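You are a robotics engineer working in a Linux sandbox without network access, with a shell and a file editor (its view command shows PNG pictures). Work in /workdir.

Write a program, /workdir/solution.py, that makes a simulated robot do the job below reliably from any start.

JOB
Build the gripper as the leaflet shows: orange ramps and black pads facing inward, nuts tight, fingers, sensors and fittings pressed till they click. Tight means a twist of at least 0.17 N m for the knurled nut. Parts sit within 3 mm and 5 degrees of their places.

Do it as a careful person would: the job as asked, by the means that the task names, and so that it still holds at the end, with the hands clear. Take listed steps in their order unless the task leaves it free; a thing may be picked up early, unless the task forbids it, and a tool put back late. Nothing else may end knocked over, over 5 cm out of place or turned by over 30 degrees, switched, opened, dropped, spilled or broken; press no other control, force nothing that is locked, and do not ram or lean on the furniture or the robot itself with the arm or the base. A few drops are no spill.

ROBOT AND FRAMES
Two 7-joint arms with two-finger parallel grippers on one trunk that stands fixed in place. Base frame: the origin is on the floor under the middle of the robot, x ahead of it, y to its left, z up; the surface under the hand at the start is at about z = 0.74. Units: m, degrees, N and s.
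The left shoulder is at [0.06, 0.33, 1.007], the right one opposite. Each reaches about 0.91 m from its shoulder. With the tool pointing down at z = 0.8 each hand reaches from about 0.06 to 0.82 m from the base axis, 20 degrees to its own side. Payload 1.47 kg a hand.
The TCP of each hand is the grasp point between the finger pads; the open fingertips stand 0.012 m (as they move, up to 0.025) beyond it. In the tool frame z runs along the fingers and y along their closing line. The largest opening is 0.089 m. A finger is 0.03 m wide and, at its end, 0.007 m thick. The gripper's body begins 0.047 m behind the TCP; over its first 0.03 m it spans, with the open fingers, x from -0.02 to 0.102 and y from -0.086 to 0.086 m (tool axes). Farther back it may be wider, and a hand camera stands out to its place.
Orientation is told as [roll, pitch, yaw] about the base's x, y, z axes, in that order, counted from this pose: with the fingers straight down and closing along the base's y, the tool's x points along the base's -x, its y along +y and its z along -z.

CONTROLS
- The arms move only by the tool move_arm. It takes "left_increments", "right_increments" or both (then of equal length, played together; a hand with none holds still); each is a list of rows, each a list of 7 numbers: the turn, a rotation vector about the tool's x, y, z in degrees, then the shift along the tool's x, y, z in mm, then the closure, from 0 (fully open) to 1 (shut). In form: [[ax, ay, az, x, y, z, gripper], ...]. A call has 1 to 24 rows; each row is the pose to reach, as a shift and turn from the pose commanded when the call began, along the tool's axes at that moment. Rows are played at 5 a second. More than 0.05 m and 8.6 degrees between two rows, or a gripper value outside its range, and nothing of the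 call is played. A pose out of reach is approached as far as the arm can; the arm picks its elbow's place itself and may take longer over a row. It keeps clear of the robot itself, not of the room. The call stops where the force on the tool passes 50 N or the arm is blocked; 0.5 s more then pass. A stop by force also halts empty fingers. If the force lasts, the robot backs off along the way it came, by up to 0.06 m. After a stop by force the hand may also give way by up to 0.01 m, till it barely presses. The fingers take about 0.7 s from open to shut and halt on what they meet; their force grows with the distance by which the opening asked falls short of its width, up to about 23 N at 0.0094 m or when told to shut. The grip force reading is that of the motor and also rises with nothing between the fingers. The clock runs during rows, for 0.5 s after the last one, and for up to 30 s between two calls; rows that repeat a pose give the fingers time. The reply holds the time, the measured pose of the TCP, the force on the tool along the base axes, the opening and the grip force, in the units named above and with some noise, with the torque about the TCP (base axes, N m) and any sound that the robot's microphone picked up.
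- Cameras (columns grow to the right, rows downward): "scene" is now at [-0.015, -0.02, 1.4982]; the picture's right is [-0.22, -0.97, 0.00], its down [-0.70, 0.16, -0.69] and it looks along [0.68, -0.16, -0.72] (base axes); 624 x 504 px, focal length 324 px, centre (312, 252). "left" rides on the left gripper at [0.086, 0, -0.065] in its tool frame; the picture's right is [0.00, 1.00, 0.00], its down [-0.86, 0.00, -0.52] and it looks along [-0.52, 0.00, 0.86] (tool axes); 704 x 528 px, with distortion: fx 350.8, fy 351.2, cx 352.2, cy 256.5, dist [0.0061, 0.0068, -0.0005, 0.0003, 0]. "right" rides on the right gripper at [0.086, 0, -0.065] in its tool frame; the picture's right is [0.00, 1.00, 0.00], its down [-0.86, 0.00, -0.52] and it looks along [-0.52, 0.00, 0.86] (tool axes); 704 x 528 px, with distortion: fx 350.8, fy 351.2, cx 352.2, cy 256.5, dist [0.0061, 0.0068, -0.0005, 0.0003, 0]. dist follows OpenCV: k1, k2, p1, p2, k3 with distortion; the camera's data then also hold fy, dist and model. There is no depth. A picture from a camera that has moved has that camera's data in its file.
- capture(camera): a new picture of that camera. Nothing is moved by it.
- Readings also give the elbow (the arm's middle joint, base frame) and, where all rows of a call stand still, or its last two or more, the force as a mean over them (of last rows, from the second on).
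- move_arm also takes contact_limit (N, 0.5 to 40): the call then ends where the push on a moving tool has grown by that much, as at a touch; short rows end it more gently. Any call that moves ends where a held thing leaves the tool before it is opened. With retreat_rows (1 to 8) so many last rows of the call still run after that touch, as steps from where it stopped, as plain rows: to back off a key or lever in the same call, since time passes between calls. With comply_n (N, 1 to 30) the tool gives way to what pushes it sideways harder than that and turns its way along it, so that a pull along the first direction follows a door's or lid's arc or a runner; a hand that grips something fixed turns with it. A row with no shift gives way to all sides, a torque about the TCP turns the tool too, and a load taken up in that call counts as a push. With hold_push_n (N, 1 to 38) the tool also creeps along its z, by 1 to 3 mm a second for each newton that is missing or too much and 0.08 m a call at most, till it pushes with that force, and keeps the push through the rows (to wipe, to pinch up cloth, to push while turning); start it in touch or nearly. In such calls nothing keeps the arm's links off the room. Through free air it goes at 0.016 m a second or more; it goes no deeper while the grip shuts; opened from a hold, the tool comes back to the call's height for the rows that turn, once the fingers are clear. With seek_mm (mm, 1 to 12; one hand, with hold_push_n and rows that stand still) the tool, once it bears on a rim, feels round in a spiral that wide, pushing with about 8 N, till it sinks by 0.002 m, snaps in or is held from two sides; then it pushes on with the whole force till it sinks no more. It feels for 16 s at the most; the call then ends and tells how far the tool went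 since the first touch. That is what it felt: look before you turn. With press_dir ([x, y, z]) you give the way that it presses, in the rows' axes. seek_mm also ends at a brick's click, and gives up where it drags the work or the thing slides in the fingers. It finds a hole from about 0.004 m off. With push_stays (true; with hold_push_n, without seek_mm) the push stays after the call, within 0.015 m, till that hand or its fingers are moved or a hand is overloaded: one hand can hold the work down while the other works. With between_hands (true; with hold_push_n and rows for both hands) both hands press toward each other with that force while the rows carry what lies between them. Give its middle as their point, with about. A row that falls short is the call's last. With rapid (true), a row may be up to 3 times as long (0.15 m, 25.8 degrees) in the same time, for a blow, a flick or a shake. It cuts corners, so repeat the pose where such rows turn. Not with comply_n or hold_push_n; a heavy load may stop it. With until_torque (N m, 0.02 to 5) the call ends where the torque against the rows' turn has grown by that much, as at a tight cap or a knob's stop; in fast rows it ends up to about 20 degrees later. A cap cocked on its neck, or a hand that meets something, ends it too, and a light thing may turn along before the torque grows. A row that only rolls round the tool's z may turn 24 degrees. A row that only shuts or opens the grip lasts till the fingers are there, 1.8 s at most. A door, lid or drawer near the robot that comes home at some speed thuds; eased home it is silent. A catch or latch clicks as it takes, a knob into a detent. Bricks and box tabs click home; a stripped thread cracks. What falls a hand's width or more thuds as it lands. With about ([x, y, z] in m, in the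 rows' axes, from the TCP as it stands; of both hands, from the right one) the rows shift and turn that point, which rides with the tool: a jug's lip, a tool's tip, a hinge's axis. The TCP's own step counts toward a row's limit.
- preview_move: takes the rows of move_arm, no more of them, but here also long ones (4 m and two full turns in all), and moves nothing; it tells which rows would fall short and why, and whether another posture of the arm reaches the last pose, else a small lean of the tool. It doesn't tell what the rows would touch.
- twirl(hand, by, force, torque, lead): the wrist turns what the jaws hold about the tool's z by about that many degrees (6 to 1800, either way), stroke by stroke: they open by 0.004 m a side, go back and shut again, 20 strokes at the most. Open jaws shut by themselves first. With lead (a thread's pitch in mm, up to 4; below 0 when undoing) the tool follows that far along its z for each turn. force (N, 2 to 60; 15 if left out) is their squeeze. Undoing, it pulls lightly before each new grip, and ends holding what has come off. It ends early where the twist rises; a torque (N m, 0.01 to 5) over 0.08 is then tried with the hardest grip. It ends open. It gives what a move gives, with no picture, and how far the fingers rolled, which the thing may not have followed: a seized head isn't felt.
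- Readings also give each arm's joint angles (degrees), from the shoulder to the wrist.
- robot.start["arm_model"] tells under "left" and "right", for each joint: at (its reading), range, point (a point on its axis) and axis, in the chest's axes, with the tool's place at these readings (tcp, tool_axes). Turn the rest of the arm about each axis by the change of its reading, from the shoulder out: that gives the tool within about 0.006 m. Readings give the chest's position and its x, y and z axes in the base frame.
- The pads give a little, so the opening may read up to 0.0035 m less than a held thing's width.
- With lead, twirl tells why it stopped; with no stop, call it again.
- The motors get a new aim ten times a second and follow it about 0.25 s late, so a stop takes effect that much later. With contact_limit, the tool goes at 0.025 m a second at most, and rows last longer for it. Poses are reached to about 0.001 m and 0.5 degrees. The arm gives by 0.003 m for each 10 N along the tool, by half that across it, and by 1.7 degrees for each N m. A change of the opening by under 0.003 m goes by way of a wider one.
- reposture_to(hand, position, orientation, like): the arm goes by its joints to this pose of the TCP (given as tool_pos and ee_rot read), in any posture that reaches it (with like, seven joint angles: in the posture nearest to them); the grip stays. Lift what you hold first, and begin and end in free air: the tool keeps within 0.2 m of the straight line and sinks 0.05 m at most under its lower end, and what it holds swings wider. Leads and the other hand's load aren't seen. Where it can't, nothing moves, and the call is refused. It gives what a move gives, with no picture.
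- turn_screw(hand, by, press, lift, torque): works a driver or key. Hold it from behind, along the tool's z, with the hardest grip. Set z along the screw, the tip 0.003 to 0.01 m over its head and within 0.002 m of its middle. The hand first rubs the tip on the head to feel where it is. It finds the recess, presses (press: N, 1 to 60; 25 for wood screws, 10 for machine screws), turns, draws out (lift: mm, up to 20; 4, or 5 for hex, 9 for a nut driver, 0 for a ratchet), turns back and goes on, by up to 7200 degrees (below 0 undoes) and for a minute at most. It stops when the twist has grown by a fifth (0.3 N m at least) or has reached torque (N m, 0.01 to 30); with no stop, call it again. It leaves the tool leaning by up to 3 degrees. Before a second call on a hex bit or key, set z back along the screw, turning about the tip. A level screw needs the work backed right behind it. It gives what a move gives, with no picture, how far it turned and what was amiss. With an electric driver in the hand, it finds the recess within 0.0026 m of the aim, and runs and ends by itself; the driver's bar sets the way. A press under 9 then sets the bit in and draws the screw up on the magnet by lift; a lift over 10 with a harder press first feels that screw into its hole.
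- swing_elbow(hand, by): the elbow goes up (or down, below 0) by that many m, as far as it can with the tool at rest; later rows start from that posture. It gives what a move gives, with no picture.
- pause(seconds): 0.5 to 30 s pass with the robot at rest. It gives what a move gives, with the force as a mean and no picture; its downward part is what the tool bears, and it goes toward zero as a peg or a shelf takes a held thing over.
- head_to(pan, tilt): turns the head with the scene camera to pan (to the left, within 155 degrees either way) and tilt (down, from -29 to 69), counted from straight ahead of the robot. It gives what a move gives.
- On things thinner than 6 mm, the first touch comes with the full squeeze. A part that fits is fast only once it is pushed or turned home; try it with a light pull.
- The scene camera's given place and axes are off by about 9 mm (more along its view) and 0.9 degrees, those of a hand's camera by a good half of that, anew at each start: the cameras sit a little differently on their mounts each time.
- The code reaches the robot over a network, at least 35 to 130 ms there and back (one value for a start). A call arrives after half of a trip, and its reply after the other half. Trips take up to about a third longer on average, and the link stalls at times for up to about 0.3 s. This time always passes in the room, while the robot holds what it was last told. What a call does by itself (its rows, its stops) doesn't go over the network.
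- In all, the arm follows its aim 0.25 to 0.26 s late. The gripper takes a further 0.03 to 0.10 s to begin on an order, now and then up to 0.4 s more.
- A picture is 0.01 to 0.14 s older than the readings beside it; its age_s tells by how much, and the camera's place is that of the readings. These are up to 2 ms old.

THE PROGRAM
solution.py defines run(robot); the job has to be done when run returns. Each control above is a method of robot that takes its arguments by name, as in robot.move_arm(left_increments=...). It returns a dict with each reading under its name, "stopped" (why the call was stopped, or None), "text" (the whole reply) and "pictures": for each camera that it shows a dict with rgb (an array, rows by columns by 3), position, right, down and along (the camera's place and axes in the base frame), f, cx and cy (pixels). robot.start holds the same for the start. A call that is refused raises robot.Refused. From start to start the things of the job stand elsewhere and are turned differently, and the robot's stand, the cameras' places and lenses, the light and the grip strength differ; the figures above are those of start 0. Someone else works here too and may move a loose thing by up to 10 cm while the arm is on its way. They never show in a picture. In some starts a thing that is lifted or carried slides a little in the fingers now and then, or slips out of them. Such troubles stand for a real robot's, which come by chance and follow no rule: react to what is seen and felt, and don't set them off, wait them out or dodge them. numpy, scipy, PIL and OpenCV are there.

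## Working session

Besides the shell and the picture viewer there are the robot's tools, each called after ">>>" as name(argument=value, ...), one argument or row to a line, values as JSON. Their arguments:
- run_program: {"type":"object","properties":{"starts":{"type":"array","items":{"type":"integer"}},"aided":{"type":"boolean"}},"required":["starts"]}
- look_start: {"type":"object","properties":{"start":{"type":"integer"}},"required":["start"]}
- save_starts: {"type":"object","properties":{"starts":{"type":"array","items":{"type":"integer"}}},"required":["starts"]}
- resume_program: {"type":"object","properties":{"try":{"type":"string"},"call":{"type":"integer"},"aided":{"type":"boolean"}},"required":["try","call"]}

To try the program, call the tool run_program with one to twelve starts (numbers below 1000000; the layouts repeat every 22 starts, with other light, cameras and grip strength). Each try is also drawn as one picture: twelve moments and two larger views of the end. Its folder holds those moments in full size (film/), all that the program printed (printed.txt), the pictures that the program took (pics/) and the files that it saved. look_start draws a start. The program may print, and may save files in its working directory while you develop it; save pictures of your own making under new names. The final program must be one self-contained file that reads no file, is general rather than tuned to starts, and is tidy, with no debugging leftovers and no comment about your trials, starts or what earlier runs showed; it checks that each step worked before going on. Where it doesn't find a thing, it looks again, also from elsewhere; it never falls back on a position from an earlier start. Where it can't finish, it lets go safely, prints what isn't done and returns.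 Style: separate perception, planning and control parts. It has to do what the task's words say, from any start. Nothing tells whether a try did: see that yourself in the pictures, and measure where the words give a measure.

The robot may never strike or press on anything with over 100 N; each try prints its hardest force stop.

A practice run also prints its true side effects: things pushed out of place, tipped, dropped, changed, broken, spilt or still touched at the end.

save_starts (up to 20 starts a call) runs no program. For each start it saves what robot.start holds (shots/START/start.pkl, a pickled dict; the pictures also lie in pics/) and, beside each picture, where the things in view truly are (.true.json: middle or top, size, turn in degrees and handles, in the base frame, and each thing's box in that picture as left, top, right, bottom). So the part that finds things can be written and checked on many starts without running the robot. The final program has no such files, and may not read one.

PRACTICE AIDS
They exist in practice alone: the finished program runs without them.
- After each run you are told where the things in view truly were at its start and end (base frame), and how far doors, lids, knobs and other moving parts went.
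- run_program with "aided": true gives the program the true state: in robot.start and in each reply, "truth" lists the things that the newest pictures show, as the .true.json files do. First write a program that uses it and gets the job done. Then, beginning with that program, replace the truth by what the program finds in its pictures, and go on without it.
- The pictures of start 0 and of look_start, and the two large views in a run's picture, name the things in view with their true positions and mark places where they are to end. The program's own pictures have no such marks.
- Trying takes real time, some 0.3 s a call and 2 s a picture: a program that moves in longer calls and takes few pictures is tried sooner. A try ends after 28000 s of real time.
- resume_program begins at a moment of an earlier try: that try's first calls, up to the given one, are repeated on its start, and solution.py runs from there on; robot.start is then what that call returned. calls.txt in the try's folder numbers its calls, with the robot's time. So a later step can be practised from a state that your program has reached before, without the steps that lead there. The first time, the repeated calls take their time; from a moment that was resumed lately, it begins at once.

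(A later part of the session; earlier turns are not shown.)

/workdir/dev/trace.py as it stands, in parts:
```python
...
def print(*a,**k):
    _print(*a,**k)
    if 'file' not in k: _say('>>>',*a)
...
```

>>> run_program(
  starts=[0,5,7,15],
  aided=true,
)

```text
start 0: the program ran to its end; ended at 3723 s after 1540 calls; force stops 0; side effects: gr sensor0 on the floor; gr nut1 on the floor; picture: runs/033_start0/film.png
truly, at the start (base frame, m): brass piston middle [0.548, 0.049, 0.752], turned -148.0 degrees; guide bar middle [0.453, -0.074, 0.751], turned -90.0 degrees; sliding jaw middle [0.486, 0.115, 0.758], turned -133.0 degrees; spacer bush middle [0.603, 0.025, 0.748], turned 13.0 degrees; sliding jaw middle [0.601, -0.232, 0.758], turned 130.0 degrees; spacer bush middle [0.704, -0.382, 0.748], turned -87.0 degrees; gripper finger middle [0.775, 0.018, 0.766], turned 63.0 degrees; knurled nut middle [0.552, -0.084, 0.748], turned 143.0 degrees; jaw sensor middle [0.593, -0.17, 0.754], turned -107.0 degrees; blue air fitting middle [0.625, 0.137, 0.753], turned -151.0 degrees; gripper finger middle [0.523, -0.166, 0.766], turned 53.0 degrees; knurled nut middle [0.741, -0.23, 0.748], turned -28.0 degrees; jaw sensor middle [0.782, -0.08, 0.754], turned -82.0 degrees; red air fitting middle [0.752, -0.156, 0.753], turned -125.0 degrees; yellow fuse plug middle [0.55, -0.46, 0.753], turned -90.0 degrees; blue relay middle [0.62, -0.46, 0.76], turned -90.0 degrees
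truly, at the end (base frame, m): brass piston middle [0.63, -0.09, 0.804], turned -163.0 degrees; guide bar middle [0.63, -0.091, 0.811], turned -90.0 degrees; sliding jaw middle [0.63, -0.12, 0.81], turned -90.0 degrees; sliding jaw middle [0.63, -0.061, 0.81], turned 90.0 degrees; gripper finger middle [0.49, 0.03, 0.766], turned 100.0 degrees; knurled nut middle [0.63, -0.014, 0.822], turned 165.0 degrees; jaw sensor middle [-0.013, 0.387, 0.006], turned -178.0 degrees; blue air fitting middle [0.625, 0.137, 0.753], turned -151.0 degrees; gripper finger middle [0.523, -0.166, 0.766], turned 53.0 degrees; knurled nut middle [0.911, 0.681, 0.008], turned -27.0 degrees; jaw sensor middle [0.782, -0.08, 0.754], turned -82.0 degrees; red air fitting middle [0.752, -0.156, 0.753], turned -125.0 degrees; brown fuse plug middle [0.485, -0.52, 0.753], turned -90.0 degrees; red fuse plug middle [0.55, -0.52, 0.753], turned -90.0 degrees; yellow fuse plug middle [0.55, -0.46, 0.753], turned -90.0 degrees; retaining bar middle [0.485, -0.71, 0.761], turned -90.0 degrees
piston: the right hand was held up: stopped in row 12 (right hand): the held thing left the tool; the commanded pose is now the measured one
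left jaw: dropped on purpose
right bush: dropped on purpose
guide bar: the left hand was held up: stopped in row 9 (left hand): the held thing left the tool; the commanded pose is now the measured one
guide bar: dropped on purpose
left nut: dropped on purpose
right nut: there is no way to take such a part
right nut: there is no way to take such a part
right nut: no such part is in sight
right nut: no such part is in sight
right nut: there is no way to take such a part
right nut: no such part is in sight
right nut: no such part is in sight
right nut: no such part is in sight
right nut: the part isn't where it was
right nut: the part isn't where it was
right nut: no such part is in sight
right nut: no such part is in sight
right nut: no such part is in sight
Not done: right nut, blue fitting, red fitting, left sensor, right sensor, left finger, right finger
real 5787 cpu 1568

start 5: the program ran to its end; ended at 3815 s after 1568 calls; force stops 0; side effects: none; picture: runs/033_start5/film.png
truly, at the start (base frame, m): brass piston middle [0.496, 0.109, 0.752], turned 5.0 degrees; guide bar middle [0.488, -0.063, 0.757], turned -82.0 degrees; sliding jaw middle [0.756, 0.031, 0.758], turned 105.0 degrees; spacer bush middle [0.667, 0.142, 0.748], turned 2.0 degrees; sliding jaw middle [0.754, -0.292, 0.758], turned 78.0 degrees; spacer bush middle [0.723, -0.183, 0.748], turned 22.0 degrees; gripper finger middle [0.666, 0.082, 0.766], turned -112.0 degrees; knurled nut middle [0.496, 0.062, 0.748], turned -121.0 degrees; jaw sensor middle [0.719, -0.115, 0.754], turned 132.0 degrees; blue air fitting middle [0.71, -0.052, 0.753], turned 148.0 degrees; gripper finger middle [0.412, -0.042, 0.766], turned 174.0 degrees; knurled nut middle [0.59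, -0.309, 0.748], turned -44.0 degrees; jaw sensor middle [0.588, -0.251, 0.754], turned 161.0 degrees; red air fitting middle [0.662, -0.206, 0.753], turned 89.0 degrees; yellow fuse plug middle [0.55, -0.41, 0.753], turned -90.0 degrees; brown fuse plug middle [0.485, -0.47, 0.753], turned -90.0 degrees
truly, at the end (base frame, m): brass piston middle [0.63, -0.04, 0.804], turned -39.0 degrees; guide bar middle [0.629, -0.041, 0.811], turned -90.0 degrees; sliding jaw middle [0.63, -0.069, 0.81], turned -90.0 degrees; spacer bush middle [0.63, 0.036, 0.8], turned -28.0 degrees; sliding jaw middle [0.63, -0.01, 0.81], turned 90.0 degrees; gripper finger middle [0.666, 0.082, 0.766], turned -112.0 degrees; knurled nut middle [0.63, 0.036, 0.822], turned -120.0 degrees; jaw sensor middle [0.719, -0.115, 0.754], turned 132.0 degrees; blue air fitting middle [0.598, -0.042, 0.793], turned 174.0 degrees; gripper finger middle [0.412, -0.042, 0.766], turned 174.0 degrees; knurled nut middle [0.63, -0.116, 0.822], turned -42.0 degrees; jaw sensor middle [0.588, -0.251, 0.754], turned 161.0 degrees; red air fitting middle [0.662, -0.206, 0.753], turned 89.0 degrees; retaining bar middle [0.485, -0.66, 0.761], turned -90.0 degrees; brown fuse plug middle [0.485, -0.47, 0.753], turned -90.0 degrees; red fuse plug middle [0.55, -0.47, 0.753], turned -90.0 degrees
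piston: dropped on purpose
right bush: the fingers didn't close on the part
guide bar: dropped on purpose
left nut: dropped on purpose
left nut: the right hand was held up: stopped in row 19 (right hand): the held thing left the tool; the commanded pose is now the measured one
blue fitting: dropped on purpose
blue fitting: there is no way to take such a part
blue fitting: no such part is in sight
blue fitting: no such part is in sight
blue fitting: no such part is in sight
blue fitting: there is no way to take such a part
blue fitting: no such part is in sight
blue fitting: there is no way to take such a part
blue fitting: no such part is in sight
blue fitting: no such part is in sight
blue fitting: no such part is in sight
blue fitting: no such part is in sight
blue fitting: there is no way to take such a part
blue fitting: there is no way to take such a part
Not done: blue fitting, red fitting, left sensor, right sensor, left finger, right finger
real 5895 cpu 1384

start 7: the program ran to its end; ended at 2289 s after 936 calls; force stops 0; side effects: none; picture: runs/033_start7/film.png
truly, at the start (base frame, m): brass piston middle [0.476, 0.085, 0.752], turned 53.0 degrees; guide bar middle [0.478, -0.128, 0.757], turned -99.0 degrees; sliding jaw middle [0.683, 0.008, 0.758], turned 23.0 degrees; spacer bush middle [0.678, -0.05, 0.748], turned -141.0 degrees; sliding jaw middle [0.526, -0.357, 0.758], turned 57.0 degrees; spacer bush middle [0.55, -0.224, 0.748], turned -173.0 degrees; gripper finger middle [0.75, -0.122, 0.766], turned -70.0 degrees; knurled nut middle [0.462, 0.024, 0.748], turned -131.0 degrees; jaw sensor middle [0.547, -0.112, 0.754], turned -86.0 degrees; blue air fitting middle [0.508, 0.038, 0.753], turned 49.0 degrees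; gripper finger middle [0.742, -0.332, 0.766], turned -166.0 degrees; knurled nut middle [0.701, -0.141, 0.748], turned 100.0 degrees; jaw sensor middle [0.689, -0.302, 0.754], turned 63.0 degrees; red air fitting middle [0.501, -0.255, 0.753], turned 40.0 degrees; yellow fuse plug middle [0.55, -0.51, 0.753], turned -90.0 degrees; blue relay middle [0.62, -0.51, 0.76], turned -90.0 degrees
truly, at the end (base frame, m): brass piston middle [0.63, -0.141, 0.804], turned 23.0 degrees; guide bar middle [0.63, -0.14, 0.811], turned -90.0 degrees; sliding jaw middle [0.63, -0.169, 0.81], turned -90.0 degrees; spacer bush middle [0.63, -0.064, 0.8], turned -112.0 degrees; sliding jaw middle [0.63, -0.111, 0.81], turned 90.0 degrees; spacer bush middle [0.63, -0.216, 0.8], turned 174.0 degrees; gripper finger middle [0.63, -0.17, 0.841], turned -90.0 degrees; knurled nut middle [0.63, -0.064, 0.822], turned -176.0 degrees; jaw sensor middle [0.59, -0.196, 0.798], turned -90.0 degrees; blue air fitting middle [0.59, -0.121, 0.797], turned -34.0 degrees; gripper finger middle [0.63, -0.109, 0.841], turned 90.0 degrees; knurled nut middle [0.63, -0.216, 0.822], turned 167.0 degrees; jaw sensor middle [0.59, -0.084, 0.798], turned 90.0 degrees; red air fitting middle [0.59, -0.159, 0.797], turned -155.0 degrees; brown fuse plug middle [0.485, -0.57, 0.753], turned -90.0 degrees; red fuse plug middle [0.55, -0.57, 0.753], turned -90.0 degrees
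left jaw: dropped on purpose
right bush: dropped on purpose
left nut: dropped on purpose
right nut: the fingers didn't close on the part
blue fitting: dropped on purpose
red fitting: dropped on purpose
right finger: dropped on purpose
right finger: the fingers didn't close on the part
The gripper is built.
real 3260 cpu 287

start 15: the program ran to its end; ended at 2877 s after 1250 calls; force stops 0; side effects: gr bush1 on the floor; rb fuse1 was pushed out of place; picture: runs/033_start15/film.png
truly, at the start (base frame, m): brass piston middle [0.636, 0.038, 0.752], turned -104.0 degrees; guide bar middle [0.484, -0.08, 0.757], turned -88.0 degrees; sliding jaw middle [0.756, -0.136, 0.758], turned -176.0 degrees; spacer bush middle [0.694, -0.148, 0.748], turned 161.0 degrees; sliding jaw middle [0.542, -0.058, 0.758], turned -1.0 degrees; spacer bush middle [0.616, -0.243, 0.748], turned 96.0 degrees; gripper finger middle [0.557, 0.03, 0.766], turned -59.0 degrees; knurled nut middle [0.49, 0.115, 0.748], turned -105.0 degrees; jaw sensor middle [0.429, -0.132, 0.754], turned -78.0 degrees; blue air fitting middle [0.535, 0.129, 0.753], turned -177.0 degrees; gripper finger middle [0.627, -0.396, 0.766], turned 180.0 degrees; knurled nut middle [0.708, -0.391, 0.748], turned -169.0 degrees; jaw sensor middle [0.482, -0.241, 0.754], turned 123.0 degrees; red air fitting middle [0.663, -0.288, 0.753], turned -125.0 degrees; yellow fuse plug middle [0.55, -0.46, 0.753], turned -90.0 degrees
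truly, at the end (base frame, m): brass piston middle [0.63, -0.09, 0.804], turned 130.0 degrees; guide bar middle [0.484, -0.08, 0.757], turned -88.0 degrees; sliding jaw middle [0.63, -0.12, 0.81], turned -90.0 degrees; spacer bush middle [0.63, -0.014, 0.8], turned -126.0 degrees; sliding jaw middle [0.63, -0.062, 0.81], turned 90.0 degrees; gripper finger middle [0.557, 0.03, 0.766], turned -59.0 degrees; knurled nut middle [0.49, 0.115, 0.748], turned -105.0 degrees; jaw sensor middle [0.429, -0.132, 0.754], turned -78.0 degrees; blue air fitting middle [0.535, 0.129, 0.753], turned -177.0 degrees; gripper finger middle [0.627, -0.396, 0.766], turned 180.0 degrees; knurled nut middle [0.708, -0.391, 0.748], turned -169.0 degrees; jaw sensor middle [0.482, -0.241, 0.754], turned 123.0 degrees; red air fitting middle [0.663, -0.288, 0.753], turned -125.0 degrees; brown fuse plug middle [0.485, -0.52, 0.753], turned -90.0 degrees; red fuse plug middle [0.55, -0.52, 0.753], turned -90.0 degrees; retaining bar middle [0.485, -0.71, 0.761], turned -90.0 degrees
piston: the part isn't where it was
right jaw: dropped on purpose
left bush: dropped on purpose
right bush: the part isn't where it was
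right bush: no such part is in sight
right bush: the part doesn't go in
right bush: no such part is in sight
right bush: no such part is in sight
right bush: no such part is in sight
right bush: no such part is in sight
right bush: no such part is in sight
right bush: no such part is in sight
right bush: no such part is in sight
right bush: no such part is in sight
right bush: no such part is in sight
right bush: no such part is in sight
Not done: right bush, guide bar, left nut, right nut, blue fitting, red fitting, left sensor, right sensor, left finger, right finger
real 4427 cpu 987
```

```bash
cd /workdir; grep -n -E ">>>|DROP|MAP|tumbled.*-> 0.[5-9]|MOVE" runs/033_start0/trace.txt | cut -c1-230 | head -75
```

```text
5:  71.1 MAP 16 views (to #18) body [629.94 -90.17 739.78] -0.01: 14/14 [('guide bar', [-177.0, 16.0, 11.0], 0.88)] filled 0
6:  71.1 MOVE piston: right sensor at [-36.97 -80.47  14.  ] up1.00 w12/19 lean10 u16 way[-0.05 -0.17  0.98][-0.05 -0.17  0.98] st448/428 roll-39/29 -> [-110.   90.    0.]
11: 116.4 DROPS [1, 4, 5, 6, 7, 10]
13: 124.2 >>> piston: the right hand was held up: stopped in row 12 (right hand): the held thing left the tool; the commanded pose is now the measured one
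17: 193.0 MAP 16 views (to #36) body [629.94 -90.17 739.78] -0.01: 14/14 [('guide bar', [-177.0, 16.0, 12.0], 0.88), ('sensor', [-94.0, 90.0, 7.0], 0.0)] filled 0
18: 193.0 MOVE piston: right piston at [-81.68 139.11  11.4 ] up1.00 w22/32 lean0 u0 way st542/546 roll1/1 -> seat
26: 230.8 MOVE left jaw: right jaw at [ -28.63 -141.84   18.5 ] up1.00 w12/22 lean0 u0 way st473/560 roll-96/-42 -> seat
30: 251.6 DROP left jaw [-0.07 42.89 71.6 ]
32: 256.2 >>> left jaw: dropped on purpose
36: 323.1 MAP 16 views (to #58) body [629.94 -90.17 739.78] -0.01: 12/13 [('guide bar', [-177.0, 16.0, 11.0], 0.88), ('sensor', [-94.0, 90.0, 7.0], -0.0)] filled 1
43: 414.4    tumbled jaw [ 0.   19.81 84.33] -> 0.75 [ 0.15 23.09 71.89] axis [ 0.03 -0.78  0.62]
44: 414.4 MAP 28 views (to #70) body [629.94 -90.17 739.78] -0.01: 13/13 [('guide bar', [-177.0, 16.0, 11.0], 0.88), ('sensor', [-94.0, 90.0, 7.0], 0.0), ('jaw', [0.0, 23.0, 72.0], 0.62)] filled 1
45: 414.4 MOVE left jaw: right jaw at [ 0.15 23.09 71.89] up0.62 w20/30 lean20 u1 way st530/505 roll-51/-84 -> [-82.63 170.96   0.  ]
52: 478.8 MOVE left jaw: left jaw at [-80.  170.   18.5] up1.00 w12/22 lean0 u0 way st472/618 roll30/-33 -> seat
61: 516.8 MOVE right jaw: right jaw at [-143.79  205.61   18.5 ] up1.00 w12/22 lean0 u0 way st538/536 roll22/-47 -> seat
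70: 553.3 MOVE left bush: right bush at [-27.16 115.52   8.  ] up1.00 w16/26 lean0 u0 way st573/579 roll-49/-23 -> seat
82: 599.4 MOVE right bush: right bush at [  74.07 -292.43    8.  ] up1.00 w16/26 lean0 u0 way st570/520 roll3/-36 -> seat
87: 626.0 DROP right bush [  9.84 -74.37  99.8 ]
89: 630.6 >>> right bush: dropped on purpose
93: 697.2 MAP 16 views (to #104) body [629.94 -90.17 739.78] -0.01: 10/10 [('guide bar', [-177.0, 16.0, 11.0], 0.87), ('sensor', [-94.0, 90.0, 7.0], -0.0), ('bush', [68.0, -49.0, 8.0], -0.0)] filled 4
94: 697.2 MOVE right bush: right bush at [ 67.53 -48.79   7.9 ] up-0.00 w16/26 lean0 u-4 way st594/512 roll84/-22 -> [-160.11  178.      7.91]
100: 737.4 MOVE right bush: left bush at [-160.    170.      7.91] up-0.00 w16/26 lean15 u-11 way st448/415 roll-28/-80 -> [-159.    172.87    3.  ]
107: 774.8 MOVE right bush: right bush at [-160.  170.    8.] up1.00 w16/26 lean0 u0 way st504/520 roll3/-36 -> seat
119: 824.7 MOVE guide bar: left guide bar at [-176.63   15.98   11.28] up0.87 w36/46 lean18 u66 way[-0.32  0.    0.95] st383/478 roll-19/92 -> [-130.74  181.27    8.83]
126: 858.8 >>> guide bar: the left hand was held up: stopped in row 9 (left hand): the held thing left the tool; the commanded pose is now the measured one
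130: 927.3 MAP 16 views (to #134) body [629.94 -90.17 739.78] -0.01: 9/9 [('sensor', [-115.0, 269.0, 7.0], 0.0)] filled 5
131: 927.3 MOVE guide bar: right guide bar at [-131.56  181.62    3.  ] up1.00 w36/46 lean0 u0 way st532/547 roll35/-44 -> seat
135: 955.1 DROP guide bar [ -1.59   3.22 102.01]
137: 959.9 >>> guide bar: dropped on purpose
141:1026.8 MAP 16 views (to #152) body [629.94 -90.17 739.78] -0.01: 7/9 [('sensor', [-115.0, 269.0, 7.0], 0.0)] filled 5
144:1095.5    tumbled guide bar [-41.76   3.65  47.44] -> 0.93 [-39.96   5.39  54.35] axis [-0.05  0.    1.  ]
146:1095.5    tumbled nut [-80.   5.  15.] -> 0.92 [-77.68   6.37   8.  ] axis [-0.  0.  1.]
147:1095.5 MAP 28 views (to #164) body [629.94 -90.17 739.78] -0.01: 9/9 [('sensor', [-115.0, 269.0, 7.0], 0.0), ('guide bar', [-40.0, 5.0, 54.0], 1.0)] filled 5
148:1095.5 MOVE guide bar: left guide bar at [-39.96   5.39  54.35] up1.00 w36/41 lean3 u66 way st547/433 roll-30/72 -> [-110.  110.    0.]
154:1154.2 MOVE guide bar: right guide bar at [-110.  110.    3.] up1.00 w36/46 lean0 u0 way st502/547 roll50/-44 -> seat
163:1191.5 MOVE left nut: right nut at [ 110.73 -139.64    8.  ] up1.00 w25/35 lean0 u0 way st612/582 roll1/7 -> seat
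168:1218.7 DROP left nut [-14.99  86.86 101.6 ]
172:1223.5 >>> left nut: dropped on purpose
176:1290.2 MAP 16 views (to #189) body [629.94 -90.17 739.78] -0.01: 6/8 [] filled 6
185:1363.2    tumbled nut [-145.18  -49.46   20.89] -> 0.50 [-148.49  -48.05   14.32] axis [-0.02 -0.98  0.19]
189:1363.2    tumbled nut [-141.  -60.    6.] -> 0.51 [-147.83  -47.79   15.61] axis [-0.02 -0.98  0.19]
194:1363.2    tumbled sensor [ -44.8 -426.8   92.6] -> 0.50 [ -34.64 -420.06  101.92] axis [-0.66 -0.54 -0.53]
203:1363.2 MAP 28 views (to #201) body [629.94 -90.17 739.78] -0.01: 6/8 [] filled 6
204:1363.2 MOVE left nut: right nut at [-77.46   6.34   8.  ] up1.00 w25/35 lean10 u10 way st424/431 roll53/1 -> [-140.  120.    0.]
211:1427.5 MOVE left nut: right nut at [-140.  120.    8.] up1.00 w25/35 lean0 u0 way st485/582 roll3/7 -> seat
225:1626.9 >>> right nut: there is no way to take such a part
229:1693.5 MAP 16 views (to #224) body [629.94 -90.17 739.78] -0.01: 5/7 [] filled 7
233:1763.6 MAP 28 views (to #236) body [629.94 -90.17 739.78] -0.01: 6/7 [('nut', [309.0, -183.0, 8.0], -1.0)] filled 7
234:1763.6 >>> right nut: there is no way to take such a part
238:1856.7 MAP 16 views (to #252) body [629.94 -90.17 739.78] -0.01: 5/7 [] filled 7
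241:1928.0    tumbled nut [-150.    -50.      7.95] -> 0.54 [-148.18  -47.94   15.62] axis [-0.02 -0.98  0.19]
247:1928.0    tumbled nut [-145.56  -48.89   21.48] -> 0.54 [-148.13  -47.95   15.68] axis [-0.02 -0.98  0.19]
248:1928.0    tumbled nut [-148.  -35.   10.] -> 0.55 [-148.17  -47.96   15.61] axis [-0.02 -0.98  0.19]
254:1928.0 MAP 28 views (to #264) body [629.94 -90.17 739.78] -0.01: 5/7 [] filled 7
255:1928.0 >>> right nut: no such part is in sight
259:2024.7 MAP 16 views (to #280) body [629.94 -90.17 739.78] -0.01: 5/7 [] filled 7
272:2097.8    tumbled nut [-154.23   50.     25.38] -> 0.50 [-148.2    47.44   15.29] axis [0.01 0.98 0.17]
277:2097.8 MAP 28 views (to #292) body [629.94 -90.17 739.78] -0.01: 5/7 [] filled 7
278:2097.8 >>> right nut: no such part is in sight
282:2195.2 MAP 16 views (to #308) body [629.94 -90.17 739.78] -0.01: 5/7 [] filled 7
285:2267.1    tumbled nut [-150.13  -49.74    8.03] -> 0.51 [-149.34  -49.07   13.54] axis [-0.01 -0.96  0.27]
292:2267.1    tumbled nut [-145.5  -35.5   10.5] -> 0.53 [-149.5   -48.13   13.28] axis [-0.02 -0.98  0.18]
299:2267.1 MAP 28 views (to #320) body [629.94 -90.17 739.78] -0.01: 6/7 [('nut', [192.0, 72.0, 12.0], -0.0)] filled 7
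300:2267.1 MOVE right nut: right finger at [144.91 107.92  26.  ] up1.00 w18/28 lean40 u-20 way st593/422 roll-23/-55 -> [-140.17  120.98    0.  ]
307:2331.8 >>> right nut: there is no way to take such a part
311:2404.0 MAP 16 views (to #339) body [629.94 -90.17 739.78] -0.01: 5/7 [] filled 7
315:2475.1    tumbled nut [-150.    -50.     10.96] -> 0.53 [-148.13  -47.79   15.46] axis [-0.01 -0.98  0.19]
320:2475.1    tumbled nut [-147.5   -35.      9.38] -> 0.52 [-148.27  -48.54   15.09] axis [-0.01 -0.97  0.25]
323:2475.1    tumbled nut [-144.78  -47.83   26.09] -> 0.53 [-148.13  -47.79   15.45] axis [-0.01 -0.98  0.19]
328:2475.1 MAP 28 views (to #351) body [629.94 -90.17 739.78] -0.01: 5/7 [] filled 7
329:2475.1 >>> right nut: no such part is in sight
333:2571.8 MAP 16 views (to #367) body [629.94 -90.17 739.78] -0.01: 5/7 [] filled 7
336:2638.5    tumbled nut [-150.    -50.      7.95] -> 0.53 [-148.02  -47.74   15.46] axis [-0.02 -0.98  0.19]
340:2638.5    tumbled nut [-146.43  -32.5     8.21] -> 0.52 [-147.98  -47.72   15.49] axis [-0.03 -0.98  0.19]
342:2638.5    tumbled nut [-145.38  -48.46   21.54] -> 0.53 [-147.99  -47.73   15.47] axis [-0.02 -0.98  0.19]
```

```bash
cd /workdir && grep -n -E ">>>|DROP|MAP|tumbled.*-> 0.[5-9]|MOVE" runs/033_start15/trace.txt | cut -c1-230 | head -42; echo; grep -n -E ">>>|DROP|MAP|tumbled.*-> 0.[5-9]|MOVE" runs/033_start5/trace.txt | cut -c1-230 | sed -n 30,60p
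```

```text
5:  71.3 MAP 16 views (to #18) body [630.02 -90.26 739.99] -0.04: 14/14 [] filled 0
6:  71.3 MOVE piston: right piston at [  5.71 128.5   11.4 ] up1.00 w22/32 lean0 u0 way st608/546 roll-4/1 -> seat
9:  96.2 >>> piston: the part isn't where it was
13: 164.2 MAP 16 views (to #35) body [630.02 -90.26 739.99] -0.04: 14/14 [] filled 0
14: 164.2 MOVE piston: left piston at [ 80.28 102.2   11.4 ] up1.00 w22/32 lean10 u-1 way st603/402 roll35/-63 -> [-170.  150.    0.]
19: 194.9 DROPS [2, 3, 5, 7, 9, 13]
22: 210.8 MOVE piston: right piston at [-170.   150.    11.4] up1.00 w22/32 lean0 u0 way st483/546 roll2/1 -> seat
31: 245.0 MOVE left jaw: right jaw at [-87.94  32.77  18.5 ] up1.00 w12/22 lean0 u0 way st481/561 roll54/-41 -> seat
40: 278.4 MOVE right jaw: right jaw at [125.74 -45.72  18.5 ] up1.00 w20/30 lean10 u-1 way st599/436 roll35/6 -> [-171.4   147.58    0.  ]
47: 314.4 MOVE right jaw: right jaw at [-170.   150.    18.5] up1.00 w12/22 lean0 u0 way st480/536 roll7/-47 -> seat
51: 330.9 DROP right jaw [ -3.06 -43.39  74.09]
53: 335.5 >>> right jaw: dropped on purpose
57: 401.4 MAP 16 views (to #67) body [630.02 -90.26 739.99] -0.04: 11/12 [] filled 2
66: 481.6    tumbled jaw [  3.67 -28.67  63.67] -> 0.93 [ -3.08 -40.7   75.7 ] axis [-0.    0.01  1.  ]
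67: 481.6 MAP 28 views (to #79) body [630.02 -90.26 739.99] -0.04: 12/12 [('jaw', [-3.0, -41.0, 76.0], 1.0)] filled 2
68: 481.6 MOVE right jaw: right jaw at [ -3.08 -40.7   75.7 ] up1.00 w12/22 lean0 u0 way st530/536 roll-48/-47 -> seat
77: 542.5 MOVE left bush: right bush at [ -14.45 -152.89    8.  ] up1.00 w16/26 lean0 u0 way st487/579 roll2/-23 -> seat
81: 561.7 DROP left bush [-5.32 93.56 98.1 ]
84: 566.3 >>> left bush: dropped on purpose
88: 635.3 MAP 16 views (to #101) body [630.02 -90.26 739.99] -0.04: 10/11 [] filled 3
92: 703.1    tumbled bush [ -81.32 -383.16    7.11] -> 0.63 [ -80.71 -375.7    18.9 ] axis [-0.06  0.19  0.98]
93: 703.1    tumbled bush [ -80.   -358.09   26.32] -> 0.56 [ -80.29 -363.64   18.5 ] axis [-0.04 -0.08  1.  ]
95: 703.1    tumbled bush [ -80.   -380.62   25.62] -> 0.52 [ -80.74 -377.11   20.04] axis [0.99 0.01 0.12]
96: 703.1    tumbled bush [ -94. -372.    9.] -> 0.51 [ -80.91 -376.98   20.01] axis [ 0.99 -0.05  0.12]
97: 703.1    tumbled bush [ -90.71 -384.29   15.  ] -> 0.62 [ -80.63 -375.73   18.64] axis [-0.06  0.16  0.98]
101: 703.1    tumbled bush [ -90. -369.   30.] -> 0.63 [ -80.63 -375.74   18.59] axis [-0.06  0.16  0.99]
102: 703.1    tumbled bush [ -69.17 -370.     28.33] -> 0.51 [ -81.17 -377.02   19.62] axis [ 0.99 -0.1   0.1 ]
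103: 703.1 MAP 28 views (to #113) body [630.02 -90.26 739.99] -0.04: 11/11 [('bush', [-81.0, -376.0, 19.0], 0.99)] filled 3
104: 703.1 MOVE left bush: right bush at [ 64.22 -57.75   8.  ] up1.00 w16/26 lean0 u0 way st584/579 roll39/-23 -> seat
116: 776.9 MOVE right bush: right bush at [ -80.63 -375.74   18.59] up0.99 w16/26 lean10 u12 way st409/474 roll-83/7 -> [-170.  150.    0.]
118: 785.9 >>> right bush: the part isn't where it was
122: 854.0 MAP 16 views (to #135) body [630.02 -90.26 739.99] -0.04: 9/10 [] filled 4
130: 920.8    tumbled bush [ -80.   -353.89   10.56] -> 0.50 [ -79.99 -363.79   16.17] axis [-0.98  0.11 -0.16]
135: 920.8    tumbled bush [ -90.83 -365.     33.33] -> 0.53 [ -81.17 -376.53   19.86] axis [ 0.99 -0.05  0.16]
136: 920.8    tumbled bush [ -67.86 -365.     28.57] -> 0.54 [ -81.15 -376.64   19.91] axis [ 0.99 -0.03  0.16]
137: 920.8 MAP 28 views (to #147) body [630.02 -90.26 739.99] -0.04: 9/10 [] filled 4
138: 920.8 >>> right bush: no such part is in sight
142:1018.4 MAP 16 views (to #163) body [630.02 -90.26 739.99] -0.04: 9/10 [] filled 4
145:1082.3    tumbled bush [ -80.   -370.     10.96] -> 0.57 [ -80.57 -363.61   17.55] axis [-0.07 -0.14  0.99]
148:1082.3    tumbled bush [ -80.93 -380.93   22.22] -> 0.50 [ -80.66 -369.96   21.07] axis [0.94 0.01 0.34]
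150:1082.3    tumbled bush [ -94.29 -369.29   16.43] -> 0.50 [ -80.37 -370.42   20.37] axis [0.93 0.02 0.36]
151:1082.3    tumbled bush [ -66. -368.   16.] -> 0.57 [ -80.53 -375.26   18.72] axis [-0.07  0.17  0.98]

129: 824.7 MOVE left nut: left nut at [-133.73  101.86    8.  ] up1.00 w25/35 lean0 u0 way st436/571 roll-5/5 -> seat
134: 850.0 DROP left nut [-11.32  59.58  99.19]
136: 855.1 >>> left nut: dropped on purpose
140: 921.8 MAP 16 views (to #145) body [629.92 -40.25 739.78] -0.02: 7/8 [] filled 6
143: 991.2    tumbled nut [-10.27  55.27  85.  ] -> 0.90 [-12.76  59.6   82.35] axis [-0.01 -0.01  1.  ]
144: 991.2 MAP 28 views (to #157) body [629.92 -40.25 739.78] -0.02: 8/8 [('nut', [-13.0, 60.0, 82.0], 1.0)] filled 6
145: 991.2 MOVE left nut: right nut at [-12.76  59.6   82.35] up1.00 w25/35 lean10 u-14 way st556/477 roll-6/-3 -> [-160.  120.    0.]
151:1045.7 >>> left nut: the right hand was held up: stopped in row 19 (right hand): the held thing left the tool; the commanded pose is now the measured one
155:1112.3 MAP 16 views (to #175) body [629.92 -40.25 739.78] -0.02: 7/8 [] filled 6
158:1183.2    tumbled nut [-149.74  -45.13    8.03] -> 0.52 [-148.04  -47.5    15.5 ] axis [-0.01 -0.98  0.2 ]
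159:1183.2    tumbled nut [-10.  60.  85.] -> 0.88 [-10.3   63.93  82.27] axis [-0. -0.  1.]
160:1183.2 MAP 28 views (to #187) body [629.92 -40.25 739.78] -0.02: 8/8 [('nut', [-10.0, 64.0, 82.0], 1.0)] filled 6
161:1183.2 MOVE left nut: right nut at [-10.3   63.93  82.27] up1.00 w25/35 lean0 u-6 way st596/516 roll-11/-2 -> [-150.  120.    0.]
168:1245.3 MOVE left nut: left nut at [-150.  120.    8.] up1.00 w25/35 lean0 u0 way st413/571 roll4/5 -> seat
185:1468.5 MOVE right nut: right nut at [ -40.22 -268.29    8.  ] up1.00 w25/35 lean0 u0 way st454/539 roll-5/-1 -> seat
199:1667.9 MOVE blue fitting: right blue fitting at [ 80.21 -11.98  13.  ] up1.00 w16/26 lean0 u0 way st631/540 roll31/53 -> seat
203:1685.0 DROP blue fitting [-33.75  10.27  69.6 ]
205:1689.5 >>> blue fitting: dropped on purpose
209:1759.5 MAP 16 views (to #217) body [629.92 -40.25 739.78] -0.02: 5/6 [] filled 8
212:1826.1    tumbled blue fitting [-30.36  -5.    55.  ] -> 0.88 [-31.62  -1.75  53.61] axis [ 0.38 -0.87  0.31]
213:1826.1 MAP 28 views (to #229) body [629.92 -40.25 739.78] -0.02: 6/6 [('blue fitting', [-32.0, -2.0, 54.0], 0.31)] filled 8
214:1826.1 >>> blue fitting: there is no way to take such a part
218:1923.3 MAP 16 views (to #245) body [629.92 -40.25 739.78] -0.02: 5/6 [] filled 8
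233:1989.3 MAP 28 views (to #257) body [629.92 -40.25 739.78] -0.02: 5/6 [] filled 8
234:1989.3 >>> blue fitting: no such part is in sight
238:2086.0 MAP 16 views (to #273) body [629.92 -40.25 739.78] -0.02: 5/6 [] filled 8
253:2150.7 MAP 28 views (to #285) body [629.92 -40.25 739.78] -0.02: 5/6 [] filled 8
254:2150.7 >>> blue fitting: no such part is in sight
258:2246.4 MAP 16 views (to #301) body [629.92 -40.25 739.78] -0.02: 5/6 [] filled 8
273:2313.0 MAP 28 views (to #313) body [629.92 -40.25 739.78] -0.02: 5/6 [] filled 8
274:2313.0 >>> blue fitting: no such part is in sight
```

```bash
cd /workdir && cat > dev/where.py <<'EOF'
# where.py RUN NAME: true places of such things whenever they change
import pickle,sys,numpy as np
log,_,body=pickle.load(open(f'/workdir/runs/{sys.argv[1]}/log.pkl','rb'));seen=[]
for n,e in enumerate(log):
    for t in e['truth'] or []:
        if sys.argv[2] in t['name']:
            c=(np.array(t['centre'])*1000-body[:3,3]).round()
            k=[s for s in seen if np.linalg.norm(c-s[0])<3]
            if k: k[0][3]=(n,round(e['time']))
            else: seen.append([c,t.get('tilt'),(n,round(e['time']),e['tag']),None])
for s in seen: print(*s)
EOF
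python dev/where.py 033_start0 sensor; echo; python dev/where.py 033_start0 nut; echo; python dev/where.py 033_start0 "guide"; sed -n '6,16p;119,129p;148,175p' runs/033_start0/trace.txt | cut -c1-220
```

```text
  71.1 MOVE piston: right sensor at [-36.97 -80.47  14.  ] up1.00 w12/19 lean10 u16 way[-0.05 -0.17  0.98][-0.05 -0.17  0.98] st448/428 roll-39/29 -> [-110.   90.    0.]
 106.8      l reposture_to {} F[-0.4 -1.   0.1] w88.8 g0.2  
 110.1    locate #19  d[-0.42 -0.91] a1.3 like 0.93 edge 1.00 j[-47  40  64 115 -38  47 -36]
 116.4    grip 12.4 g22.9 F[-0.3  0.3  0.1]
 116.4    imprint #20 shift[0. 0. 0.] weight 7 self 1.00
 116.4 DROPS [1, 4, 5, 6, 7, 10]
 124.2      r move_arm {} rel.goal [-1.94  0.5  35.03] F[-0.1 -0.4  0.5] w0.0 g18.3 stopped in row 12 (right hand): the held thing left the tool {'heard': 'thud'}
 124.2 >>> piston: the right hand was held up: stopped in row 12 (right hand): the held thing left the tool; the commanded pose is now the measured one
 134.2      r reposture_to {} F[-0.6 -0.2  0.1] w12.0 g0.0  
 167.4      l reposture_to {} F[ 0.   0.1 -0.2] w88.8 g0.0  
 193.0    seated #36 piston n7 None
 824.7 MOVE guide bar: left guide bar at [-176.63   15.98   11.28] up0.87 w36/46 lean18 u66 way[-0.32  0.    0.95] st383/478 roll-19/92 -> [-130.74  181.27    8.83]
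 834.8      r reposture_to {} F[ 0.4 -0.1  0.5] w26.0 g0.0  
 838.9    locate #116  d[0.07 0.06] a0.0 like 0.83 edge 0.83 j[-95 -16 139 130  -7  24 -38]
 845.3    grip 36.7 g23.0 F[-0.9 -0.8  0.2]
 845.3    imprint #117 shift[0.42 0.   0.  ] weight 65 self 1.00
 856.2    held #118 guide bar SLID None best 0.17 at0 0.17 other 0.17
 858.8      l move_arm {'contact_limit': 3} rel.goal [ 0.58  0.2  10.35] F[ 0.3  0.1 -0.7] w0.0 g18.5 stopped in row 9 (left hand): the held thing left the tool 
 858.8 >>> guide bar: the left hand was held up: stopped in row 9 (left hand): the held thing left the tool; the commanded pose is now the measured one
 867.6      l reposture_to {} F[ 0.6 -0.5 -0.1] w11.6 g0.1  
 901.7      l reposture_to {} F[ 0.6  1.5 -0.1] w88.3 g0.0  
 927.3    seated #134 guide bar n7 None
1095.5 MOVE guide bar: left guide bar at [-39.96   5.39  54.35] up1.00 w36/41 lean3 u66 way st547/433 roll-30/72 -> [-110.  110.    0.]
1132.0    locate #165  d[-0.22 -0.08] a0.2 like 1.00 edge 1.00 j[ -6  50  60  82 -46  71 -29]
1138.5    grip 36.1 g22.8 F[-0.3 -0.6 -0.2]
1138.5    imprint #166 shift[ 0.01 -0.    0.  ] weight 66 self 1.00
1147.4    held #167 guide bar SLID None best 0.42 at0 0.16 other 0.42
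1150.5      l move_arm {'contact_limit': 3} rel.goal [-0.14 -0.31  0.1 ] F[-0.4 -0.2  0.9] w36.1 g22.8 stopped in row 11 (left hand): TOUCH 
1154.2 MOVE guide bar: right guide bar at [-110.  110.    3.] up1.00 w36/46 lean0 u0 way st502/547 roll50/-44 -> seat
1165.2      l reposture_to {} F[ 0.6  0.1 -0.6] w40.8 g0.0  
1169.5    locate #168  d[-0.01 -0.47] a0.2 like 0.96 edge 1.00 j[-110  -36  140   99   28   55   10]
1176.0    grip 36.0 g22.8 F[-0.4  0.   1.5]
1176.0    imprint #169 shift[-0.2 -0.  -0. ] weight 76 self 1.00
1184.2    held #170 guide bar  0.0 best 0.94 at0 0.94 other 0.32
1186.0      r move_arm {'contact_limit': 4} rel.goal [ 0.36  0.07 25.  ] F[ 0.1 -0.1 -1.2] w36.0 g23.0  
1188.3      r move_arm {'contact_limit': 6} rel.goal [ 0.56 -0.83  0.2 ] F[ 0.4 -0.4  0.7] w36.0 g23.1 stopped in row 9 (right hand): TOUCH 
1191.5    seated #171 guide bar n1 d[ 0.33 -0.52  0.  ] a0.0 edge 0.97
1191.5 MOVE left nut: right nut at [ 110.73 -139.64    8.  ] up1.00 w25/35 lean0 u0 way st612/582 roll1/7 -> seat
1201.3      r reposture_to {} F[-0.6 -0.3  0. ] w45.4 g0.1  
1204.8    locate #172  d[-0.09 -0.17] a0.0 like 0.92 edge 0.88 j[-15  62  48  57 -43  75  -4]
1211.1    grip 24.7 g23.0 F[1.  0.6 0.2]
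1211.1    imprint #173 shift[-0.12  0.    0.  ] weight 32 self 0.95
1218.7 DROP left nut [-14.99  86.86 101.6 ]
1220.3      r move_arm {} rel.goal [-14.93  10.79  27.6 ] F[ 0.2 -0.8  0.1] w37.0 g0.1  {'heard': 'thud, thud, thud'}
1221.7      r move_arm {} rel.goal [-14.33   9.89  87.7 ] F[-0.4  0.3  0.1] w37.0 g0.0  {'heard': 'thud'}
1223.5    grip 0.2 g16.8 F[ 0.  -0.8 -0.9]
1223.5 >>> left nut: dropped on purpose
1231.7      r reposture_to {} F[ 1.  -0.4 -0.1] w11.7 g0.0  
1264.9      l reposture_to {} F[-0.4 -0.1  0.3] w88.5 g0.1  
1290.2    seated #189 left nut n7 NoneTraceback (most recent call last):
  File "/workdir/dev/where.py", line 10, in <module>
    else: seen.append([c,t.get('tilt'),(n,round(e['time']),e['tag']),None])
                                          ~~~~~^^^^^^^^^^^
TypeError: type NoneType doesn't define __round__ method
Traceback (most recent call last):
  File "/workdir/dev/where.py", line 10, in <module>
    else: seen.append([c,t.get('tilt'),(n,round(e['time']),e['tag']),None])
                                          ~~~~~^^^^^^^^^^^
TypeError: type NoneType doesn't define __round__ method
Traceback (most recent call last):
  File "/workdir/dev/where.py", line 10, in <module>
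    else: seen.append([c,t.get('tilt'),(n,round(e['time']),e['tag']),None])
                                          ~~~~~^^^^^^^^^^^
TypeError: type NoneType doesn't define __round__ method
```

```bash
cd /workdir && sed -i "s/round(e\['time'\]),e/e/; s/(n,round(e\['time'\]))/n/" dev/where.py && python dev/where.py 033_start0 sensor; echo; python dev/where.py 033_start0 nut; echo; python dev/where.py 033_start0 "guide"; echo;  python dev/where.py 033_start15 bush
```

```text
[-37. -80.  14.] 4 (0, '') 20
[152.  10.  14.] 0 (0, '') 549
[-94.  89.   7.] 90 (21, '') 117
[-116.  269.    7.] 90 (118, 'held') 173
[-643.  477. -734.] 90 (174, '') 549

[-78.   6.   8.] 0 (0, '') 203
[ 111. -140.    8.] 0 (0, '') 173
[ 281.  771. -732.] 0 (174, '') 549
[-140.  120.   43.] 0 (204, 'held') None
[-139.  121.    8.] 0 (205, 'locate') 206
[ -1.  76. 107.] 0 (207, 'held') None
[ 0. 76. 82.] 0 (208, 'seat') 549

[-177.   16.   11.] 28 (0, '') 117
[-133.  182.   29.] 29 (118, 'held') None
[-131.  181.    3.] 0 (119, '') 136
[-40.   5.  54.] 178 (137, '') 166
[-112.  112.   33.] 176 (167, 'held') None
[-110.  109.    3.] 180 (168, 'locate') 169
[  0.   0. 105.] 180 (170, 'held') None
[ 0. -1. 71.] 180 (171, 'seat') 549

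[ 64. -58.   8.] 0 (0, '') 115
[ -14. -153.    8.] 0 (0, '') 85
[  44.  723. -733.] 90 (86, '') 460
[ -1.  75. 108.] 0 (116, 'held') None
[-0. 75. 60.] 0 (117, 'held') 464
```

```bash
cd /workdir && for f in runs/027_*/trace.txt runs/029_*/trace.txt runs/03[123]_*/trace.txt; do awk -v f=$(basename $(dirname $f)) '/MOVE/{on=($0~/(left|right) guide bar at/); if(on){match($0,/up[-0-9.]+ w[0-9\/]+ lean[0-9]+ u[-0-9]+/); printf "\n%s %s %s |", f, substr($0,RSTART,RLENGTH), ($0~/-> seat/)?"seat":"table"}} on&&/held #/{printf " %s", $0~/SLID/? "SLID(" $7 ")":"ok"} on&&/>>>/{printf " TROUBLE %s", substr($0,23,70); on=0}' $f; done
```

```text
027_start0 up0.87 w36/46 lean18 u65 table | ok
027_start0 up1.00 w36/46 lean0 u0 seat | ok
027_start3 up1.00 w36/46 lean15 u-21 table | ok
027_start3 up1.00 w36/46 lean0 u0 seat | ok
027_start4 up1.00 w36/46 lean1 u0 seat | ok
027_start5 up1.00 w36/46 lean1 u0 seat | ok
027_start6 up1.00 w36/46 lean1 u0 seat | ok
027_start8 up1.00 w36/46 lean1 u0 seat | ok
029_start1 up1.00 w36/46 lean1 u0 seat | TROUBLE the left hand was held up: stopped in row 19 (left hand): the held thi
029_start1 up0.83 w36/43 lean11 u-65 table | ok
029_start1 up1.00 w36/46 lean0 u0 seat | TROUBLE the left hand was held up: stopped in row 5 (left hand): the held thin
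029_start1 up1.00 w36/46 lean0 u0 seat | TROUBLE the fingers met something on their way to the part
029_start1 up1.00 w36/46 lean0 u0 seat | TROUBLE the left hand was held up: stopped in row 14 (left hand): the held thi
029_start1 up1.00 w36/46 lean0 u0 seat | ok
029_start10 up1.00 w36/46 lean1 u22 seat | ok
029_start11 up1.00 w36/46 lean1 u0 seat | ok ok
029_start2 up1.00 w36/46 lean1 u22 seat | ok
029_start3 up1.00 w36/43 lean0 u0 seat | ok
029_start6 up1.00 w36/46 lean1 u22 seat | ok
029_start8 up1.00 w36/46 lean1 u0 seat | ok ok
029_start9 up1.00 w36/46 lean1 u22 seat | ok
031_start11 up1.00 w36/46 lean1 u0 seat | ok ok
031_start12 up1.00 w36/46 lean1 u0 seat | ok SLID(None)
031_start13 up1.00 w36/46 lean1 u0 seat | ok
031_start14 up0.87 w36/46 lean19 u-65 table | TROUBLE the left hand was held up: stopped in row 15 (left hand): the held thi
031_start14 up1.00 w36/46 lean0 u0 seat | ok
031_start15 up1.00 w36/46 lean1 u0 seat | ok ok
031_start16 up0.86 w36/43 lean10 u-65 table | ok
031_start16 up1.00 w36/46 lean0 u0 seat | ok
031_start17 up0.83 w36/46 lean11 u-22 table | ok
031_start17 up1.00 w36/46 lean0 u0 seat | ok
031_start18 up1.00 w36/46 lean1 u0 seat | SLID(2.25)
031_start19 up1.00 w36/46 lean1 u0 seat | ok SLID(None)
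031_start20 up0.99 w36/43 lean6 u22 seat | ok
032_start15 up1.00 w36/46 lean1 u0 seat | TROUBLE dropped on purpose
032_start21 up1.00 w36/46 lean1 u0 seat | ok
032_start4 up1.00 w36/46 lean1 u0 seat | ok
032_start7 up1.00 w36/46 lean1 u0 table | ok TROUBLE there is no way to take such a part
033_start0 up0.87 w36/46 lean18 u66 table | SLID(None) TROUBLE the left hand was held up: stopped in row 9 (left hand): the held thin
033_start0 up1.00 w36/46 lean0 u0 seat | TROUBLE dropped on purpose
033_start0 up1.00 w36/41 lean3 u66 table | SLID(None)
033_start0 up1.00 w36/46 lean0 u0 seat | ok
033_start5 up1.00 w36/46 lean1 u0 seat | TROUBLE dropped on purpose
033_start5 up1.00 w36/46 lean1 u-22 seat | ok
033_start7 up1.00 w36/46 lean1 u0 seat | ok ok
```

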